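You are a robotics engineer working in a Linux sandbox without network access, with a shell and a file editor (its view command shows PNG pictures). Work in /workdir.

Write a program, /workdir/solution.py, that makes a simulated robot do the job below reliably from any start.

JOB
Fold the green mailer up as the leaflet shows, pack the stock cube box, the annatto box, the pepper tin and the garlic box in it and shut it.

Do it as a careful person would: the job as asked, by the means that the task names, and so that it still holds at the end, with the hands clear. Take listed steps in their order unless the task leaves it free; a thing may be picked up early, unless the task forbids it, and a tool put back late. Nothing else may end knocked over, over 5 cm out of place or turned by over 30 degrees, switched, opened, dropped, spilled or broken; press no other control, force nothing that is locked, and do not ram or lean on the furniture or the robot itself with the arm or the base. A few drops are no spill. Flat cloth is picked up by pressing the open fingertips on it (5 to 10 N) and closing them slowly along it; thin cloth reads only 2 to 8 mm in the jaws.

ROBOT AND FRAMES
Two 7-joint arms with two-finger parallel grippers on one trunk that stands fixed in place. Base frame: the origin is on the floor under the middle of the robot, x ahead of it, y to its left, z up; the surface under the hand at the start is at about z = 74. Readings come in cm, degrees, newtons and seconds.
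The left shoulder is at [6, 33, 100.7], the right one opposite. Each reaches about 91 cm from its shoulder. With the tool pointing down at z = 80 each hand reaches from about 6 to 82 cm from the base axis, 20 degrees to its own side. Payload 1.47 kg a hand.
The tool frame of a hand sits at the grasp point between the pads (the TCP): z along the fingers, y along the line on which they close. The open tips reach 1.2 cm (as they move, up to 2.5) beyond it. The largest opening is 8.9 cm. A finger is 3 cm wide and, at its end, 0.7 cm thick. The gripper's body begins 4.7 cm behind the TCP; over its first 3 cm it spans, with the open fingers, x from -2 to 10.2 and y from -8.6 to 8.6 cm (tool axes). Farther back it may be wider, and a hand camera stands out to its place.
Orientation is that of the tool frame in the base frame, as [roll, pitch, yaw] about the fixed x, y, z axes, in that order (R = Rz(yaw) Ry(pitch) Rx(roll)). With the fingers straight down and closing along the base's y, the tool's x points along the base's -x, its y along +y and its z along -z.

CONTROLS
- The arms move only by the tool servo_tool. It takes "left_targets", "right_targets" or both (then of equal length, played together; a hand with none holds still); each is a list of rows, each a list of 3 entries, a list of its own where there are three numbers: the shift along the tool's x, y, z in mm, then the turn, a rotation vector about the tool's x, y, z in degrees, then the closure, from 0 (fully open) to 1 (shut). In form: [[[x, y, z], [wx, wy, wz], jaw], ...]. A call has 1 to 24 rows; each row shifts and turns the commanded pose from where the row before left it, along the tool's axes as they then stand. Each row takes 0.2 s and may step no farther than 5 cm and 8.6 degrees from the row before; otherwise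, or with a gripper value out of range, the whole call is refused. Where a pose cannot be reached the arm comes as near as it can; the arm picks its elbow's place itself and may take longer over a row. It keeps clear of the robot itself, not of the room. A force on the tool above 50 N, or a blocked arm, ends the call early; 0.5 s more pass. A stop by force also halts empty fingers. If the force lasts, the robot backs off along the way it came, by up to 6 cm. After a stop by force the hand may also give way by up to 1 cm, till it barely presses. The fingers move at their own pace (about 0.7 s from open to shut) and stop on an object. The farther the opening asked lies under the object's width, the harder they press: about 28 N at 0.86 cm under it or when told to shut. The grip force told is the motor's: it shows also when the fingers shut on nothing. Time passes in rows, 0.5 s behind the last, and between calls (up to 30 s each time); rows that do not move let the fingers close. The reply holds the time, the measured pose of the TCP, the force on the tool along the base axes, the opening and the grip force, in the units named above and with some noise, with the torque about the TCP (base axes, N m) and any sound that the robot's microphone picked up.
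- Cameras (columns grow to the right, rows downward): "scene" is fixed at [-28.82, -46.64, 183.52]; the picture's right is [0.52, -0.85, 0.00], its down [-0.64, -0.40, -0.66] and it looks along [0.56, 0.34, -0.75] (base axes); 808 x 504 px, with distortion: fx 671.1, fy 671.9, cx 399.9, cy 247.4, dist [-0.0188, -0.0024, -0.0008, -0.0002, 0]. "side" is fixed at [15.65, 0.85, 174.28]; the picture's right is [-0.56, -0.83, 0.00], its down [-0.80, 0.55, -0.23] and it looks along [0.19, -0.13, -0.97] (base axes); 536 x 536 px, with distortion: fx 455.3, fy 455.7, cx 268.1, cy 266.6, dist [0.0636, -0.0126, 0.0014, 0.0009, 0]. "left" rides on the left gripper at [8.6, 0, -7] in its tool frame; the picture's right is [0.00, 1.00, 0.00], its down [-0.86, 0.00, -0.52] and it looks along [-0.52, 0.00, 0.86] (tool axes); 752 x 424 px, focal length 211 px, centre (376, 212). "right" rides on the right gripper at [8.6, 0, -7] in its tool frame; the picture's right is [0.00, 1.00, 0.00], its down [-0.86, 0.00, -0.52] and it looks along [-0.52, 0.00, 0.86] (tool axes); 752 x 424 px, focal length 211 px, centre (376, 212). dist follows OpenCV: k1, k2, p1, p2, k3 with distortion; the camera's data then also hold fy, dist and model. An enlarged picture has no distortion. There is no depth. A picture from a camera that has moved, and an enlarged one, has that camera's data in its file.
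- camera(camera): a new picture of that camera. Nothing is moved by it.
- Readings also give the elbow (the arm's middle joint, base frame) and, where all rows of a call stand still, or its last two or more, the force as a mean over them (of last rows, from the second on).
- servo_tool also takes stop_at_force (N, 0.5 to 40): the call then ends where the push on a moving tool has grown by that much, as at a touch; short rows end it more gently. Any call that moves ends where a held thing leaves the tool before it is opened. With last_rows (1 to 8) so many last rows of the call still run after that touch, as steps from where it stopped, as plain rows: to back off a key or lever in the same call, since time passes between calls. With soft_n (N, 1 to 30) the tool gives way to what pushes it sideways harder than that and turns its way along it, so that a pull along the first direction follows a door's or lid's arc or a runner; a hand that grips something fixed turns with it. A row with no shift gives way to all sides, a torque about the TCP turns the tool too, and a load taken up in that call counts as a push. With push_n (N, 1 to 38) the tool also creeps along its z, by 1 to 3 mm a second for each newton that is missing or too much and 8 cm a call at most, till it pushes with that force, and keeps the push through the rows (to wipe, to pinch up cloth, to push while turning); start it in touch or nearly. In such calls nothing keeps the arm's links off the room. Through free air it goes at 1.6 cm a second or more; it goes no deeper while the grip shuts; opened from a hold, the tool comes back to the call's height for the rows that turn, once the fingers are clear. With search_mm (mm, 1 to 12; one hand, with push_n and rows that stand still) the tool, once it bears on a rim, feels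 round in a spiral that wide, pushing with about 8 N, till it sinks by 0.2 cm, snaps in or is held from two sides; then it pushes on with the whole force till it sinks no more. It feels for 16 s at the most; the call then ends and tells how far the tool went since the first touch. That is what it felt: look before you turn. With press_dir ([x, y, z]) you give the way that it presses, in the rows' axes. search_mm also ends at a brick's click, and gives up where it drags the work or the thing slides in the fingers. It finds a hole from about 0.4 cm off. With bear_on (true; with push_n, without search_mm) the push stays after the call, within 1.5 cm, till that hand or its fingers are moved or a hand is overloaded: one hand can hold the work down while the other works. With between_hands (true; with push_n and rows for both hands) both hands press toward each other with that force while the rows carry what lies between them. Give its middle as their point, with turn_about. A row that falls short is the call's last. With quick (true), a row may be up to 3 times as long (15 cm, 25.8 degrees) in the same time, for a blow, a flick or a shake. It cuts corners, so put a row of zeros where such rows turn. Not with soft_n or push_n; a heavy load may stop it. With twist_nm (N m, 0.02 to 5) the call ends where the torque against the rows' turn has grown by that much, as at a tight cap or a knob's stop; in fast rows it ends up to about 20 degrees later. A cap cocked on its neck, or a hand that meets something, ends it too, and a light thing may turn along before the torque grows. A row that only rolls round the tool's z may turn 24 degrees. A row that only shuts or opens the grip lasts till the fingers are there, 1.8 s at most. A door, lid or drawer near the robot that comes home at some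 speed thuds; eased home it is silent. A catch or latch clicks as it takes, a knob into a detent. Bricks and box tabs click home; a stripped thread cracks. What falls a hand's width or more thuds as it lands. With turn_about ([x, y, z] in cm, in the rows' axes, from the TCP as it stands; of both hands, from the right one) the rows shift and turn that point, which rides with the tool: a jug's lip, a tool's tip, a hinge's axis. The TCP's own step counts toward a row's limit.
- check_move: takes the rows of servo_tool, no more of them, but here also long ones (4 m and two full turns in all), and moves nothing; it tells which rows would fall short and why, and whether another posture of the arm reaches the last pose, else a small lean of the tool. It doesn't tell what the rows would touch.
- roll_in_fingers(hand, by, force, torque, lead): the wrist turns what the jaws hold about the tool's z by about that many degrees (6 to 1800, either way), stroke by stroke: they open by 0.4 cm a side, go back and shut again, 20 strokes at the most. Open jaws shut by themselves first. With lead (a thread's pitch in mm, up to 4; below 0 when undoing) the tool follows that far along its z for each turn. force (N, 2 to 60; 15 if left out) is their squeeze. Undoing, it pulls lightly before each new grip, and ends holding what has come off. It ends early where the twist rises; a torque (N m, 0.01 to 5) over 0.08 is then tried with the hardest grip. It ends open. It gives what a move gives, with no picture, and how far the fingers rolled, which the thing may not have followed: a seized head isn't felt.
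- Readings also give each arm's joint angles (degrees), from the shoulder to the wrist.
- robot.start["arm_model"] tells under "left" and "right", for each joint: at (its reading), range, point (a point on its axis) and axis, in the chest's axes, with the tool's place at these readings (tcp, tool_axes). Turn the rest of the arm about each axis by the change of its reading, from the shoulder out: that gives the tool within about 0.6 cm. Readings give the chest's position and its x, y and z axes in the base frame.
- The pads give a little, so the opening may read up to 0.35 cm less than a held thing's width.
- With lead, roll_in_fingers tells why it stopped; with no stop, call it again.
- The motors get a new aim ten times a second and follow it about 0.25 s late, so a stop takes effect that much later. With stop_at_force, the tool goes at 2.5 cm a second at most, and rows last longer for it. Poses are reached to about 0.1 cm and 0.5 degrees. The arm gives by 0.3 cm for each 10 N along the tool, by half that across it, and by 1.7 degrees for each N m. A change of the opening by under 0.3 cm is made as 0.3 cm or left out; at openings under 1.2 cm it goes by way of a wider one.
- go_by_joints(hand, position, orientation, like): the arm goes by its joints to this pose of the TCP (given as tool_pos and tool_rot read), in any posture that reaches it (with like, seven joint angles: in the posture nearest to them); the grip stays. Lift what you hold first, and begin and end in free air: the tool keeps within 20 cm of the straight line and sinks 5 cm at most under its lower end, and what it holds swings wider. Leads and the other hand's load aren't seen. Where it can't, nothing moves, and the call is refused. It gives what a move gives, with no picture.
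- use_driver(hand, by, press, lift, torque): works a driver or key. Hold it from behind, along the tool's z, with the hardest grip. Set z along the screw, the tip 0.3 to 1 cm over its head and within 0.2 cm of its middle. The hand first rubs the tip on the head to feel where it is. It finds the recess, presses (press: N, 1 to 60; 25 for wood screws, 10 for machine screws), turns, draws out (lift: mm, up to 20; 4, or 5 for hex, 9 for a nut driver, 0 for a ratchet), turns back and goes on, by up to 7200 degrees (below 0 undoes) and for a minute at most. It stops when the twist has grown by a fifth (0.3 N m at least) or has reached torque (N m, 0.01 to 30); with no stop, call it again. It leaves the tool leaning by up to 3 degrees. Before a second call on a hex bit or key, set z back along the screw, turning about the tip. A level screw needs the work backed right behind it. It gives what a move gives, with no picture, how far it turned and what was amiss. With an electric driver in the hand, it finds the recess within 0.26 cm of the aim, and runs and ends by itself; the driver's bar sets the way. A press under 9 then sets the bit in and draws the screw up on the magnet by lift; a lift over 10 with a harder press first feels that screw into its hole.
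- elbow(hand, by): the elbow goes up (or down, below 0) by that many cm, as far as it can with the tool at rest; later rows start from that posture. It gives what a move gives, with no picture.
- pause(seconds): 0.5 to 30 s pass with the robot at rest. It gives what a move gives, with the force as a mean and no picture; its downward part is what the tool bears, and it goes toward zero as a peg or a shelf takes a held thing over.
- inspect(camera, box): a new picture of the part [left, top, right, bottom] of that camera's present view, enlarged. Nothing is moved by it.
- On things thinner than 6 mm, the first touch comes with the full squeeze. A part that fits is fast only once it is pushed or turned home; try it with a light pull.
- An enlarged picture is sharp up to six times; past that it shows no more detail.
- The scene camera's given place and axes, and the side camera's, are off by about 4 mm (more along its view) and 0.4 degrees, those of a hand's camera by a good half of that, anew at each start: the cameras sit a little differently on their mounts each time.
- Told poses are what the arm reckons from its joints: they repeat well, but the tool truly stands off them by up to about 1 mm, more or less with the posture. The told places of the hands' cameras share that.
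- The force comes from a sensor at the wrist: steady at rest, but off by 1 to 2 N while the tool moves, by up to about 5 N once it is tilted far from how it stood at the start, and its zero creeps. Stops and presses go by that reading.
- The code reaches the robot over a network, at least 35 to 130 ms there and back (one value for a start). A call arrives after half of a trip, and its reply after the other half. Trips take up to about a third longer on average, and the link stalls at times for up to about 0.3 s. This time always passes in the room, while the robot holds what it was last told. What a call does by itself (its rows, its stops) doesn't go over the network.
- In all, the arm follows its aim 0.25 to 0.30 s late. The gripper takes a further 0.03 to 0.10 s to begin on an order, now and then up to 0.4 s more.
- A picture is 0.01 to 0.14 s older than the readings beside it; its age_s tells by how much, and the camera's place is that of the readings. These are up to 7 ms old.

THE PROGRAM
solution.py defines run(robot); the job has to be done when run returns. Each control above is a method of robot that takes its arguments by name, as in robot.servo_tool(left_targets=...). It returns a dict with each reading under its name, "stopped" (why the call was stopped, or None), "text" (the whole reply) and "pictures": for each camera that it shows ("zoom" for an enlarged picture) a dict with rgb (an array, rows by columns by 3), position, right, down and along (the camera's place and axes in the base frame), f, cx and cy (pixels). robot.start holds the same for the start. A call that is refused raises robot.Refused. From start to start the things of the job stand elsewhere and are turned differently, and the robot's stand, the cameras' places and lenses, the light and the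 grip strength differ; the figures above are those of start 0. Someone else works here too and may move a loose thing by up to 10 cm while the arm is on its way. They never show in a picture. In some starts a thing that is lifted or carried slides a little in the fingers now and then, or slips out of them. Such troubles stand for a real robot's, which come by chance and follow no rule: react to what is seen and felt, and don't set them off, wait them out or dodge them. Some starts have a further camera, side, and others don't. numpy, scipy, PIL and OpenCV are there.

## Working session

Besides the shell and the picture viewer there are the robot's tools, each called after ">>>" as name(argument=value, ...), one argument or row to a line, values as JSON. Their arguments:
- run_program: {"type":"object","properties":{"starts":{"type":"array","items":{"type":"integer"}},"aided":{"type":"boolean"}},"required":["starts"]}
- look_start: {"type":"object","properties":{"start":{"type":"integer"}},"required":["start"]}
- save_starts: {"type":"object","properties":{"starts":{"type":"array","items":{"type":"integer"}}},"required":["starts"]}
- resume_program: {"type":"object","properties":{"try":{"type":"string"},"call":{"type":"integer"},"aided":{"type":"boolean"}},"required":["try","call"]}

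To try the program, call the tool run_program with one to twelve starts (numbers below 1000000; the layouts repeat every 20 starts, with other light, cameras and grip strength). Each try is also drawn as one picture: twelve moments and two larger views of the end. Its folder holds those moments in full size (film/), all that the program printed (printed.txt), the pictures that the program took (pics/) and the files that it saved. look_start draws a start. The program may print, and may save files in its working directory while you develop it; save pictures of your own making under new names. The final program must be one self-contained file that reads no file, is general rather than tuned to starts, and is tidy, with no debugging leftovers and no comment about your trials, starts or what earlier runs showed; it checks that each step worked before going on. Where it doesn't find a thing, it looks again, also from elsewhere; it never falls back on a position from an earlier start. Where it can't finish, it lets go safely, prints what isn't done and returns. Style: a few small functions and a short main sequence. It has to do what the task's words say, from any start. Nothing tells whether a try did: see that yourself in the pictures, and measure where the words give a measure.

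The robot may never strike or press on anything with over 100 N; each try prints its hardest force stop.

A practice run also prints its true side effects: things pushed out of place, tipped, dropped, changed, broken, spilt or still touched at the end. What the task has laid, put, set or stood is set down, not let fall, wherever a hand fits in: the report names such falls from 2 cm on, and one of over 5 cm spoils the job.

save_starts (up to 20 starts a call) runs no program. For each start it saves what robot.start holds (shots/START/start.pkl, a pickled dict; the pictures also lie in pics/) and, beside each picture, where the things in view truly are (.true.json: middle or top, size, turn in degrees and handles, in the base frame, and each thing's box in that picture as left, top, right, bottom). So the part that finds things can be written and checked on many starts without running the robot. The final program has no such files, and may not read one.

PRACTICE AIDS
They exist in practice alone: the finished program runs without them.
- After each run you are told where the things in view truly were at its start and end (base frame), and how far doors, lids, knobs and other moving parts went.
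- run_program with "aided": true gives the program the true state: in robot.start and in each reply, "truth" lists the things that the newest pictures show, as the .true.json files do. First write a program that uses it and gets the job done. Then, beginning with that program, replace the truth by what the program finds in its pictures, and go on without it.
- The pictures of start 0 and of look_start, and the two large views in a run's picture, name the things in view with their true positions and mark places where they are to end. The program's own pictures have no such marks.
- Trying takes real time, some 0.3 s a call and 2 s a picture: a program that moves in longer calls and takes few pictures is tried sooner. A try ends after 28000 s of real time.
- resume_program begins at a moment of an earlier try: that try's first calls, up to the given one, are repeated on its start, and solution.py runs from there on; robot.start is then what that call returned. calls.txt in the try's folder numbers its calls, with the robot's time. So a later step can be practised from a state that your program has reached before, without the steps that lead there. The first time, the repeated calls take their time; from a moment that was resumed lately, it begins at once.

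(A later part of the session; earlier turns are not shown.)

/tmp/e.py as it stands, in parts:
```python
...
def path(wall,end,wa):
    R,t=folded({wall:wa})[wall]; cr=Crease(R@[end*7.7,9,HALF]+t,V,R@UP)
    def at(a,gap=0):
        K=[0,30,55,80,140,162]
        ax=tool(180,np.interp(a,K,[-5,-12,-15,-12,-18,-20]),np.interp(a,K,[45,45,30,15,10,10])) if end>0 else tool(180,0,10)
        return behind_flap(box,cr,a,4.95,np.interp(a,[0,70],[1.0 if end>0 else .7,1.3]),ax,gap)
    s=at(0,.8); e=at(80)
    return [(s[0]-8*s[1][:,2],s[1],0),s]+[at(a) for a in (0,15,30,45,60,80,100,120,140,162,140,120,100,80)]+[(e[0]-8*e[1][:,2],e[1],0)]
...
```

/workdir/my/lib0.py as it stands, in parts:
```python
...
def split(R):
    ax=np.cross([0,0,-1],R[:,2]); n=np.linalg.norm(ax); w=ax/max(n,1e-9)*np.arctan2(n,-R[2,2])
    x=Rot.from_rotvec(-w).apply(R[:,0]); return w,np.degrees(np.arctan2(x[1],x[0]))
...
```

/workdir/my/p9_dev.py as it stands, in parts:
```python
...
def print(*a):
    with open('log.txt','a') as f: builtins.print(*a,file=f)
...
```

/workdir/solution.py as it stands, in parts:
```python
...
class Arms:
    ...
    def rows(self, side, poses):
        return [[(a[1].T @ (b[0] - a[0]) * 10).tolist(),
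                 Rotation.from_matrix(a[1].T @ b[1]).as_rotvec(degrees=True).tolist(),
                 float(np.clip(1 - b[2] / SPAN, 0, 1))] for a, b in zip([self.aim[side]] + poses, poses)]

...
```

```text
truly, at the end (base frame, cm): green mailer middle [39.1, 22.8, 74.1], turned -70.0 degrees; stock cube box middle [38.2, 25.5, 75.1], turned 21.0 degrees; green mailer inside top [39.5, 22.9, 74.3], turned -70.0 degrees; annatto box middle [40.3, 20.0, 75.1], turned 20.0 degrees; pepper tin middle [40.6, 20.1, 76.8], turned 21.0 degrees; garlic box middle [37.9, 25.5, 76.8], turned -159.0 degrees; green mailer left wall top middle [36.0, 31.3, 80.0], turned to 84.9 degrees (shut 90.0, open 0.0); green mailer right wall top middle [42.2, 14.3, 80.0], turned to 82.8 degrees (shut 90.0, open 0.0); green mailer left lid wing middle [36.3, 30.3, 77.8], turned to 93.9 degrees (shut 90.0, open 0.0); green mailer left outer wall middle [35.9, 31.6, 77.1], turned to 89.5 degrees (shut 90.0, open 0.0); green mailer left inner wall middle [36.1, 30.9, 77.2], turned to 94.4 degrees (shut 90.0, open 0.0); green mailer left front ear middle [33.1, 30.2, 77.0], turned to 89.5 degrees (shut 90.0, open 0.0); green mailer left back ear middle [38.8, 32.3, 76.9], turned to 89.5 degrees (shut 90.0, open 0.0); green mailer right front ear middle [39.4, 13.3, 77.0], turned to 89.5 degrees (shut 90.0, open 0.0); green mailer right lid wing middle [41.9, 15.2, 77.8], turned to 93.2 degrees (shut 90.0, open 0.0); green mailer right outer wall middle [42.4, 14.0, 77.1], turned to 89.6 degrees (shut 90.0, open 0.0)
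truly, parts that move: green mailer left back ear turns from 90 (shut) to 0 (open) degrees: 0 at the start, -9.1 to 154.1 on the way, 89.5 at the end; green mailer left lid wing turns from 90 (shut) to 0 (open) degrees: 0 at the start, 0 to 158.6 on the way, 93.9 at the end; green mailer left outer wall turns from 90 (shut) to 0 (open) degrees: -0 at the start, -0 to 90.5 on the way, 89.5 at the end; green mailer back wall turns from 90 (shut) to 0 (open) degrees: -0 at the start, -0.1 to 145.4 on the way, 91.3 at the end; green mailer left wall top turns from 90 (shut) to 0 (open) degrees: 0 at the start, 0 to 90.3 on the way, 84.9 at the end; green mailer lid turns from 90 (shut) to 0 (open) degrees: -0 at the start, -6.7 to 89.4 on the way, 89.4 at the end; green mailer left inner wall turns from 90 (shut) to 0 (open) degrees: 0 at the start, 0 to 110.5 on the way, 94.4 at the end; green mailer left front ear turns from 90 (shut) to 0 (open) degrees: -0 at the start, -7 to 154 on the way, 89.5 at the end
The mailer is folded, packed and shut.

start 136: the program ran to its end; ended at 1446 s after 664 calls; force stops 0; side effects: none; picture: runs/076_start136/film.png
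truly, at the start (base frame, cm): green mailer middle [31.8, 21.8, 74.1], turned -91.0 degrees; stock cube box middle [33.7, -28.4, 75.8], turned -4.0 degrees; green mailer inside top [32.2, 21.8, 74.3], turned -91.0 degrees; annatto box middle [33.8, -21.4, 75.8], turned -11.0 degrees; pepper tin middle [35.5, -14.5, 75.8], turned -5.0 degrees; garlic box middle [35.6, -7.5, 75.8], turned -9.0 degrees; green mailer lid middle [48.2, 21.4, 74.1], turned to -0.0 degrees (shut 90.0, open 0.0); green mailer back wall middle [40.1, 21.6, 74.1], turned to -0.0 degrees (shut 90.0, open 0.0); seasoning board middle [34.7, -17.2, 75.6], turned -7.0 degrees; green mailer right lid wing middle [48.0, 11.1, 74.1], turned to 0.0 degrees (shut 90.0, open 0.0); green mailer tuck flap middle [56.0, 21.3, 74.1], turned to -0.0 degrees (shut 90.0, open 0.0); green mailer left lid wing middle [48.5, 31.8, 74.1], turned to 0.0 degrees (shut 90.0, open 0.0); green mailer right back ear middle [39.7, 10.3, 74.1], turned to 0.0 degrees (shut 90.0, open 0.0); green mailer left back ear middle [40.2, 33.0, 74.1], turned to 0.0 degrees (shut 90.0, open 0.0); green mailer right outer wall middle [31.5, 9.6, 74.1], turned to -0.0 degrees (shut 90.0, open 0.0); green mailer left outer wall middle [32.0, 34.1, 74.1], turned to -0.0 degrees (shut 90.0, open 0.0)
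truly, at the end (base frame, cm): green mailer middle [33.6, 24.5, 74.1], turned -67.0 degrees; stock cube box middle [32.6, 27.2, 75.1], turned -156.0 degrees; green mailer inside top [34.0, 24.6, 74.3], turned -67.0 degrees; annatto box middle [34.4, 21.5, 75.1], turned 24.0 degrees; pepper tin middle [35.0, 21.6, 76.8], turned 23.0 degrees; garlic box middle [32.4, 27.2, 76.8], turned 24.0 degrees; green mailer left wall top middle [30.0, 32.7, 80.0], turned to 83.5 degrees (shut 90.0, open 0.0); green mailer right wall top middle [37.2, 16.2, 80.0], turned to 82.6 degrees (shut 90.0, open 0.0); green mailer left outer wall middle [29.9, 33.0, 77.1], turned to 89.6 degrees (shut 90.0, open 0.0); green mailer left lid wing middle [30.4, 31.8, 77.8], turned to 95.3 degrees (shut 90.0, open 0.0); green mailer left back ear middle [32.7, 33.9, 76.9], turned to 89.5 degrees (shut 90.0, open 0.0); green mailer left inner wall middle [30.2, 32.4, 77.2], turned to 95.7 degrees (shut 90.0, open 0.0); green mailer right front ear middle [34.4, 15.0, 77.0], turned to 89.5 degrees (shut 90.0, open 0.0); green mailer left front ear middle [27.2, 31.5, 77.0], turned to 89.5 degrees (shut 90.0, open 0.0); green mailer right lid wing middle [36.8, 17.0, 77.8], turned to 92.6 degrees (shut 90.0, open 0.0); green mailer right outer wall middle [37.3, 15.9, 77.1], turned to 89.6 degrees (shut 90.0, open 0.0)
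truly, parts that move: green mailer lid turns from 90 (shut) to 0 (open) degrees: -0 at the start, -6.7 to 89.5 on the way, 89.5 at the end; green mailer back wall turns from 90 (shut) to 0 (open) degrees: -0 at the start, -0.1 to 145.4 on the way, 91.3 at the end; green mailer right lid wing turns from 90 (shut) to 0 (open) degrees: 0 at the start, 0 to 156.1 on the way, 92.6 at the end; green mailer tuck flap turns from 90 (shut) to 0 (open) degrees: -0 at the start, -0 to 124.4 on the way, 90.1 at the end; green mailer left lid wing turns from 90 (shut) to 0 (open) degrees: 0 at the start, 0 to 160.7 on the way, 95.3 at the end; green mailer right back ear turns from 90 (shut) to 0 (open) degrees: 0 at the start, -21.3 to 151.4 on the way, 89.5 at the end; green mailer left back ear turns from 90 (shut) to 0 (open) degrees: 0 at the start, -21.3 to 154.9 on the way, 89.5 at the end; green mailer right outer wall turns from 90 (shut) to 0 (open) degrees: -0 at the start, -0 to 90.4 on the way, 89.6 at the end
The mailer is folded, packed and shut.

start 137: the program ran to its end; ended at 1456 s after 663 calls; force stops 0; side effects: none; picture: runs/076_start137/film.png
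truly, at the start (base frame, cm): green mailer middle [32.2, -1.9, 74.1], turned -57.0 degrees; stock cube box middle [52.8, -37.5, 75.8], turned 63.0 degrees; green mailer inside top [32.6, -1.7, 74.3], turned -57.0 degrees; annatto box middle [46.3, -34.7, 75.8], turned 56.0 degrees; pepper tin middle [40.7, -30.5, 75.8], turned 62.0 degrees; garlic box middle [34.2, -27.7, 75.8], turned 58.0 degrees; seasoning board middle [42.9, -32.2, 75.6], turned 60.0 degrees; green mailer back wall middle [39.2, 2.6, 74.1], turned to -0.0 degrees (shut 90.0, open 0.0); green mailer right back ear middle [45.2, -7.1, 74.1], turned to 0.0 degrees (shut 90.0, open 0.0); green mailer right outer wall middle [38.8, -12.2, 74.1], turned to -0.0 degrees (shut 90.0, open 0.0); green mailer right inner wall middle [42.3, -17.6, 74.1], turned to 0.0 degrees (shut 90.0, open 0.0); green mailer right wall top middle [40.6, -14.9, 74.1], turned to 0.0 degrees (shut 90.0, open 0.0); green mailer lid middle [46.1, 7.0, 74.1], turned to -0.0 degrees (shut 90.0, open 0.0); green mailer right lid wing middle [51.7, -1.7, 74.1], turned to 0.0 degrees (shut 90.0, open 0.0); green mailer front wall middle [25.3, -6.4, 74.1], turned to 0.0 degrees (shut 90.0, open 0.0); green mailer right front ear middle [31.5, -15.9, 74.1], turned to -0.0 degrees (shut 90.0, open 0.0)
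truly, at the end (base frame, cm): green mailer middle [34.6, 7.3, 74.1], turned -83.0 degrees; stock cube box middle [34.4, 10.2, 75.1], turned 7.0 degrees; green mailer inside top [35.0, 7.4, 74.3], turned -83.0 degrees; annatto box middle [35.2, 4.2, 75.1], turned -173.0 degrees; pepper tin middle [35.9, 4.4, 76.8], turned -173.0 degrees; garlic box middle [34.5, 10.2, 76.8], turned -173.0 degrees; green mailer left wall top middle [33.6, 16.3, 80.0], turned to 80.8 degrees (shut 90.0, open 0.0); green mailer left lid wing middle [33.7, 15.3, 77.8], turned to 95.0 degrees (shut 90.0, open 0.0); green mailer left outer wall middle [33.5, 16.6, 77.1], turned to 89.6 degrees (shut 90.0, open 0.0); green mailer left inner wall middle [33.6, 15.9, 77.2], turned to 98.4 degrees (shut 90.0, open 0.0); green mailer right wall top middle [35.7, -1.7, 80.0], turned to 88.1 degrees (shut 90.0, open 0.0); green mailer left front ear middle [30.5, 15.9, 77.0], turned to 89.5 degrees (shut 90.0, open 0.0); green mailer left back ear middle [36.5, 16.6, 76.9], turned to 89.5 degrees (shut 90.0, open 0.0); green mailer right front ear middle [32.6, -2.0, 77.0], turned to 89.5 degrees (shut 90.0, open 0.0); green mailer right lid wing middle [35.6, -0.7, 77.8], turned to 93.3 degrees (shut 90.0, open 0.0); green mailer lid middle [34.7, 7.3, 79.9], turned to 89.4 degrees (shut 90.0, open 0.0)
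truly, parts that move: green mailer back wall turns from 90 (shut) to 0 (open) degrees: -0 at the start, -0.1 to 146.6 on the way, 91.3 at the end; green mailer right back ear turns from 90 (shut) to 0 (open) degrees: 0 at the start, -24.6 to 150.9 on the way, 89.5 at the end; green mailer right outer wall turns from 90 (shut) to 0 (open) degrees: -0 at the start, -0 to 90.4 on the way, 89.5 at the end; green mailer right inner wall turns from 90 (shut) to 0 (open) degrees: 0 at the start, 0 to 108.9 on the way, 91.1 at the end; green mailer right wall top turns from 90 (shut) to 0 (open) degrees: 0 at the start, -0.5 to 99.2 on the way, 88.1 at the end; green mailer lid turns from 90 (shut) to 0 (open) degrees: -0 at the start, -6.7 to 89.4 on the way, 89.4 at the end; green mailer right lid wing turns from 90 (shut) to 0 (open) degrees: 0 at the start, 0 to 157.1 on the way, 93.3 at the end; green mailer front wall turns from 90 (shut) to 0 (open) degrees: 0 at the start, 0 to 140.4 on the way, 89.1 at the end
The mailer is folded, packed and shut.

start 138: the program ran to its end; ended at 1333 s after 638 calls; force stops 0; side effects: none; picture: runs/076_start138/film.png
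truly, at the start (base frame, cm): green mailer middle [43.1, 26.3, 74.1], turned -78.0 degrees; stock cube box middle [72.2, -16.3, 75.8], turned 96.0 degrees; green mailer inside top [43.5, 26.4, 74.3], turned -78.0 degrees; annatto box middle [65.2, -17.4, 75.8], turned 89.0 degrees; pepper tin middle [58.2, -16.9, 75.8], turned 95.0 degrees; garlic box middle [51.2, -18.0, 75.8], turned 91.0 degrees; green mailer right outer wall middle [45.6, 14.3, 74.1], turned to -0.0 degrees (shut 90.0, open 0.0); green mailer right front ear middle [37.4, 13.5, 74.1], turned to -0.0 degrees (shut 90.0, open 0.0); green mailer right wall top middle [46.2, 11.1, 74.1], turned to 0.0 degrees (shut 90.0, open 0.0); green mailer right inner wall middle [46.9, 8.0, 74.1], turned to 0.0 degrees (shut 90.0, open 0.0); green mailer right back ear middle [53.4, 16.9, 74.1], turned to 0.0 degrees (shut 90.0, open 0.0); green mailer front wall middle [35.0, 24.6, 74.1], turned to 0.0 degrees (shut 90.0, open 0.0); green mailer back wall middle [51.2, 28.0, 74.1], turned to -0.0 degrees (shut 90.0, open 0.0); seasoning board middle [61.0, -17.2, 75.6], turned 93.0 degrees; green mailer right lid wing middle [61.3, 19.6, 74.1], turned to 0.0 degrees (shut 90.0, open 0.0); green mailer lid middle [59.2, 29.7, 74.1], turned to -0.0 degrees (shut 90.0, open 0.0)
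truly, at the end (base frame, cm): green mailer middle [43.0, 22.0, 74.1], turned -73.0 degrees; stock cube box middle [43.1, 24.9, 75.1], turned 17.0 degrees; green mailer inside top [43.4, 22.1, 74.3], turned -73.0 degrees; annatto box middle [43.8, 19.0, 75.1], turned -163.0 degrees; pepper tin middle [44.3, 19.0, 76.8], turned -163.0 degrees; garlic box middle [42.1, 24.7, 76.8], turned -163.0 degrees; green mailer left wall top middle [40.4, 30.6, 80.0], turned to 79.2 degrees (shut 90.0, open 0.0); green mailer right wall top middle [45.6, 13.3, 80.0], turned to 81.2 degrees (shut 90.0, open 0.0); green mailer left front ear middle [37.4, 29.7, 77.0], turned to 89.5 degrees (shut 90.0, open 0.0); green mailer left lid wing middle [40.6, 29.6, 77.8], turned to 94.5 degrees (shut 90.0, open 0.0); green mailer left outer wall middle [40.3, 30.9, 77.1], turned to 89.6 degrees (shut 90.0, open 0.0); green mailer left inner wall middle [40.5, 30.2, 77.2], turned to 100.0 degrees (shut 90.0, open 0.0); green mailer right front ear middle [42.7, 12.5, 77.0], turned to 89.5 degrees (shut 90.0, open 0.0); green mailer left back ear middle [43.2, 31.5, 76.9], turned to 89.5 degrees (shut 90.0, open 0.0); green mailer right lid wing middle [45.3, 14.2, 77.8], turned to 93.2 degrees (shut 90.0, open 0.0); green mailer right outer wall middle [45.7, 13.0, 77.1], turned to 89.6 degrees (shut 90.0, open 0.0)
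truly, parts that move: green mailer right outer wall turns from 90 (shut) to 0 (open) degrees: -0 at the start, -0 to 90.4 on the way, 89.6 at the end; green mailer right front ear turns from 90 (shut) to 0 (open) degrees: -0 at the start, -7.5 to 152.9 on the way, 89.5 at the end; green mailer right wall top turns from 90 (shut) to 0 (open) degrees: 0 at the start, -0.4 to 99.2 on the way, 81.2 at the end; green mailer right inner wall turns from 90 (shut) to 0 (open) degrees: 0 at the start, 0 to 109.4 on the way, 98 at the end; green mailer right back ear turns from 90 (shut) to 0 (open) degrees: 0 at the start, -21 to 150.5 on the way, 89.5 at the end; green mailer front wall turns from 90 (shut) to 0 (open) degrees: 0 at the start, 0 to 140 on the way, 89.1 at the end; green mailer back wall turns from 90 (shut) to 0 (open) degrees: -0 at the start, -0.1 to 145.3 on the way, 91.3 at the end; green mailer right lid wing turns from 90 (shut) to 0 (open) degrees: 0 at the start, 0 to 157.1 on the way, 93.2 at the end
The mailer is folded, packed and shut.

start 139: the program ran to its end; ended at 1425 s after 655 calls; force stops 0; side effects: none; picture: runs/076_start139/film.png
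truly, at the start (base frame, cm): green mailer middle [49.9, 24.7, 74.1], turned -103.0 degrees; stock cube box middle [48.7, -20.8, 75.8], turned -68.0 degrees; green mailer inside top [50.3, 24.7, 74.3], turned -103.0 degrees; annatto box middle [55.1, -17.8, 75.8], turned -75.0 degrees; pepper tin middle [61.9, -16.2, 75.8], turned -69.0 degrees; garlic box middle [68.3, -13.2, 75.8], turned -73.0 degrees; green mailer back wall middle [58.1, 22.9, 74.1], turned to -0.0 degrees (shut 90.0, open 0.0); green mailer left back ear middle [60.4, 34.0, 74.1], turned to 0.0 degrees (shut 90.0, open 0.0); green mailer lid middle [66.0, 21.2, 74.1], turned to -0.0 degrees (shut 90.0, open 0.0); green mailer left outer wall middle [52.6, 36.7, 74.1], turned to -0.0 degrees (shut 90.0, open 0.0); green mailer left lid wing middle [68.3, 31.2, 74.1], turned to 0.0 degrees (shut 90.0, open 0.0); green mailer left wall top middle [53.3, 39.9, 74.1], turned to 0.0 degrees (shut 90.0, open 0.0); green mailer right back ear middle [55.4, 11.9, 74.1], turned to 0.0 degrees (shut 90.0, open 0.0); green mailer front wall middle [41.9, 26.6, 74.1], turned to 0.0 degrees (shut 90.0, open 0.0); green mailer left inner wall middle [54.0, 43.0, 74.1], turned to 0.0 degrees (shut 90.0, open 0.0); green mailer left front ear middle [44.5, 37.6, 74.1], turned to -0.0 degrees (shut 90.0, open 0.0)
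truly, at the end (base frame, cm): green mailer middle [49.8, 17.5, 74.1], turned -76.0 degrees; green mailer inside top [50.2, 17.6, 74.3], turned -76.0 degrees; annatto box middle [50.8, 14.3, 75.1], turned 14.0 degrees; pepper tin middle [51.2, 14.3, 76.8], turned 14.0 degrees; garlic box middle [49.7, 20.2, 76.8], turned 14.0 degrees; green mailer left wall top middle [47.6, 26.3, 80.0], turned to 79.1 degrees (shut 90.0, open 0.0); green mailer right wall top middle [51.9, 8.7, 80.0], turned to 83.3 degrees (shut 90.0, open 0.0); green mailer left front ear middle [44.6, 25.5, 77.0], turned to 89.5 degrees (shut 90.0, open 0.0); green mailer left lid wing middle [47.8, 25.4, 77.7], turned to 93.2 degrees (shut 90.0, open 0.0); green mailer left outer wall middle [47.5, 26.6, 77.1], turned to 89.6 degrees (shut 90.0, open 0.0); green mailer left inner wall middle [47.7, 25.9, 77.2], turned to 100.1 degrees (shut 90.0, open 0.0); green mailer right front ear middle [48.9, 8.0, 77.0], turned to 89.5 degrees (shut 90.0, open 0.0); green mailer left back ear middle [50.5, 27.0, 76.9], turned to 89.5 degrees (shut 90.0, open 0.0); green mailer right lid wing middle [51.7, 9.7, 77.7], turned to 93.8 degrees (shut 90.0, open 0.0); green mailer right outer wall middle [52.0, 8.4, 77.1], turned to 89.6 degrees (shut 90.0, open 0.0); green mailer right inner wall middle [51.8, 9.1, 77.2], turned to 96.0 degrees (shut 90.0, open 0.0)
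truly, parts that move: green mailer back wall turns from 90 (shut) to 0 (open) degrees: -0 at the start, -0.1 to 145.2 on the way, 91.3 at the end; green mailer left back ear turns from 90 (shut) to 0 (open) degrees: 0 at the start, -8.7 to 156.6 on the way, 89.5 at the end; green mailer lid turns from 90 (shut) to 0 (open) degrees: -0 at the start, -6.8 to 89.8 on the way, 89.8 at the end; green mailer left outer wall turns from 90 (shut) to 0 (open) degrees: -0 at the start, -0 to 90.7 on the way, 89.6 at the end; green mailer left lid wing turns from 90 (shut) to 0 (open) degrees: 0 at the start, 0 to 157.6 on the way, 93.2 at the end; green mailer left wall top turns from 90 (shut) to 0 (open) degrees: 0 at the start, 0 to 87.2 on the way, 79.1 at the end; green mailer right back ear turns from 90 (shut) to 0 (open) degrees: 0 at the start, -20.8 to 151.4 on the way, 89.5 at the end; green mailer front wall turns from 90 (shut) to 0 (open) degrees: 0 at the start, 0 to 139.9 on the way, 89.1 at the end
The mailer is folded, packed and shut.
```

```bash
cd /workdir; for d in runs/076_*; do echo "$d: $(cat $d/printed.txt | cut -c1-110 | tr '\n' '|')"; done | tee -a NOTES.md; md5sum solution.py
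```

```text
runs/076_start130: Trying again: stopped in row 7 (right hand): the held thing left the tool; the commanded pose is now the measu|Trying again: the stock cube box is not where it was|Trying again: the annatto box does not sit in the hand|Trying again: the annatto box is not where it was|The mailer is folded, packed and shut.|
runs/076_start131: The mailer is folded, packed and shut.|
runs/076_start132: The mailer is folded, packed and shut.|
runs/076_start133: Trying again: stopped in row 6 (right hand): the held thing left the tool; the commanded pose is now the measu|Trying again: the pepper tin is not where it was|Trying again: stopped in row 6 (right hand): the force on the tool passed its limit at 54 N (the readings are |Trying again: stopped in row 22 (right hand): the force on the tool passed its limit at 57 N (the readings are|Trying again: stopped in row 22 (right hand): the force on the tool passed its limit at 56 N (the readings are|Trying again: stopped in row 22 (right hand): the force on the tool passed its limit at 55 N (the readings are|Stopped: the step 'lower lid' did not work. Not done: shut lid.|
runs/076_start134: Trying again: stopped in row 4 (left hand): the force on the tool passed its limit at 54 N (the readings are f|Trying again: the annatto box does not sit in the hand|Trying again: the annatto box is not where it was|The mailer is folded, packed and shut.|
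runs/076_start135: The mailer is folded, packed and shut.|
runs/076_start136: The mailer is folded, packed and shut.|
runs/076_start137: The mailer is folded, packed and shut.|
runs/076_start138: The mailer is folded, packed and shut.|
runs/076_start139: The mailer is folded, packed and shut.|
102ebaf38244d2ffa09da842acdcbfe7  solution.py
```

```bash
cd /workdir; md5sum solution.py; cat > /tmp/mont3.py <<'E'
import sys,glob,os
from PIL import Image, ImageDraw
d=sys.argv[2]; rows=[]
L=sorted(glob.glob(d+'/pics/*_left.png'),key=lambda p:int(os.path.basename(p).split('_')[0]))
for p in eval('L['+sys.argv[3]+']'):
    im=Image.open(p).crop((291,175,481,365)).resize((260,260),Image.BICUBIC); ImageDraw.Draw(im).text((4,4),d[-3:]+' '+os.path.basename(p),fill='yellow'); rows.append(im)
W=6; M=Image.new('RGB',(260*W,260*((len(rows)+W-1)//W)))
for i,im in enumerate(rows): M.paste(im,(260*(i%W),260*(i//W)))
M.save(sys.argv[1])
E
python /tmp/mont3.py /tmp/m2.png runs/076_start133 -35::2; python - <<'E'
import difflib
def calls(d): return [l.split() for l in open(f'/workdir/runs/{d}/calls.txt') if l[0].isdigit()]
a,b=calls('074_start114'),calls('076_start134')
for op in difflib.SequenceMatcher(None,[x[3] for x in a],[x[3] for x in b],autojunk=False).get_opcodes():
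    if op[0]!='equal': print(op, b[min(op[3],len(b)-1)][:2])
E
```

```text
102ebaf38244d2ffa09da842acdcbfe7  solution.py
('delete', 1, 2, 1, 1) ['2', '3.3']
('insert', 44, 44, 43, 45) ['44', '71.8']
('delete', 152, 153, 153, 153) ['154', '326.6']
('insert', 167, 167, 167, 185) ['168', '349.3']
('delete', 350, 351, 368, 368) ['369', '793.7']
('insert', 486, 486, 503, 549) ['504', '1052.1']
```

View /tmp/m2.png

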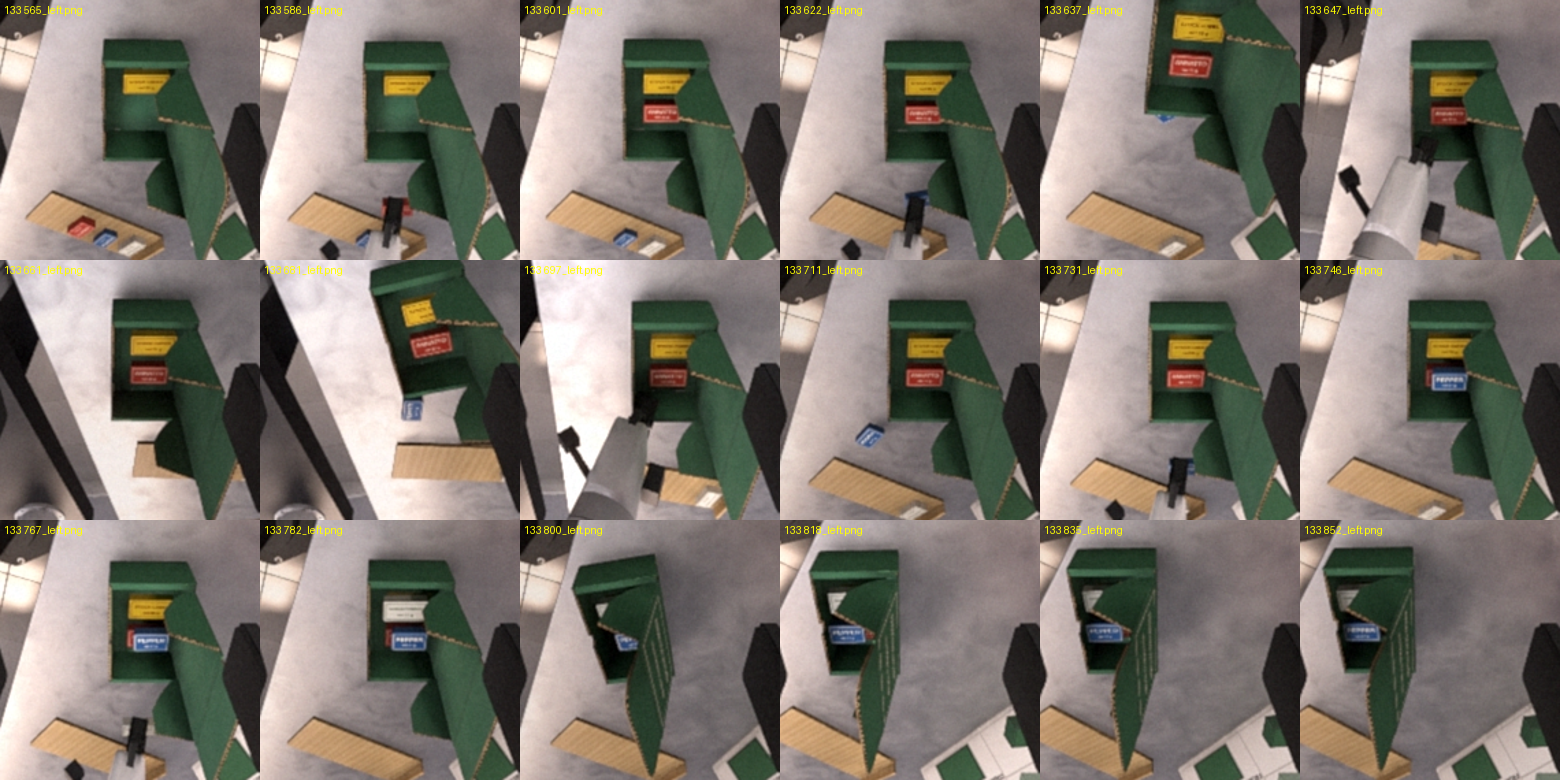

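```bash
cd /workdir && md5sum solution.py my/final_075.py && wc -l my/p*.py
```

```text
102ebaf38244d2ffa09da842acdcbfe7  solution.py
102ebaf38244d2ffa09da842acdcbfe7  my/final_075.py
runs/076_start130: Trying again: stopped in row 7 (right hand): the held thing left the tool; the commanded pose is now the measu|Trying again: the stock cube box is not where it was|Trying again: the annatto box does not sit in the hand|Trying again: the annatto box is not where it was|The mailer is folded, packed and shut.|
runs/076_start131: The mailer is folded, packed and shut.|
runs/076_start132: The mailer is folded, packed and shut.|
runs/076_start133: Trying again: stopped in row 6 (right hand): the held thing left the tool; the commanded pose is now the measu|Trying again: the pepper tin is not where it was|Trying again: stopped in row 6 (right hand): the force on the tool passed its limit at 54 N (the readings are |Trying again: stopped in row 22 (right hand): the force on the tool passed its limit at 57 N (the readings are|Trying again: stopped in row 22 (right hand): the force on the tool passed its limit at 56 N (the readings are|Trying again: stopped in row 22 (right hand): the force on the tool passed its limit at 55 N (the readings are|Stopped: the step 'lower lid' did not work. Not done: shut lid.|
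runs/076_start134: Trying again: stopped in row 4 (left hand): the force on the tool passed its limit at 54 N (the readings are f|Trying again: the annatto box does not sit in the hand|Trying again: the annatto box is not where it was|The mailer is folded, packed and shut.|
runs/076_start135: The mailer is folded, packed and shut.|
runs/076_start136: The mailer is folded, packed and shut.|
runs/076_start137: The mailer is folded, packed and shut.|
runs/076_start138: The mailer is folded, packed and shut.|
runs/076_start139: The mailer is folded, packed and shut.|
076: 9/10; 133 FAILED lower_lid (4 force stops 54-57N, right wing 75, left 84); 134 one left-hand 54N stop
    58 my/p15_card.py
   229 my/p1_rig.py
   169 my/p1_rig_055.py
   247 my/p2_see.py
   232 my/p2_see_063.py
    53 my/p2_truth.py
    53 my/p2_truth_055.py
   438 my/p3_fold.py
   341 my/p3_fold_055.py
   217 my/p4_pack.py
    91 my/p5_main.py
   102 my/p9_dev.py
  2230 total
```

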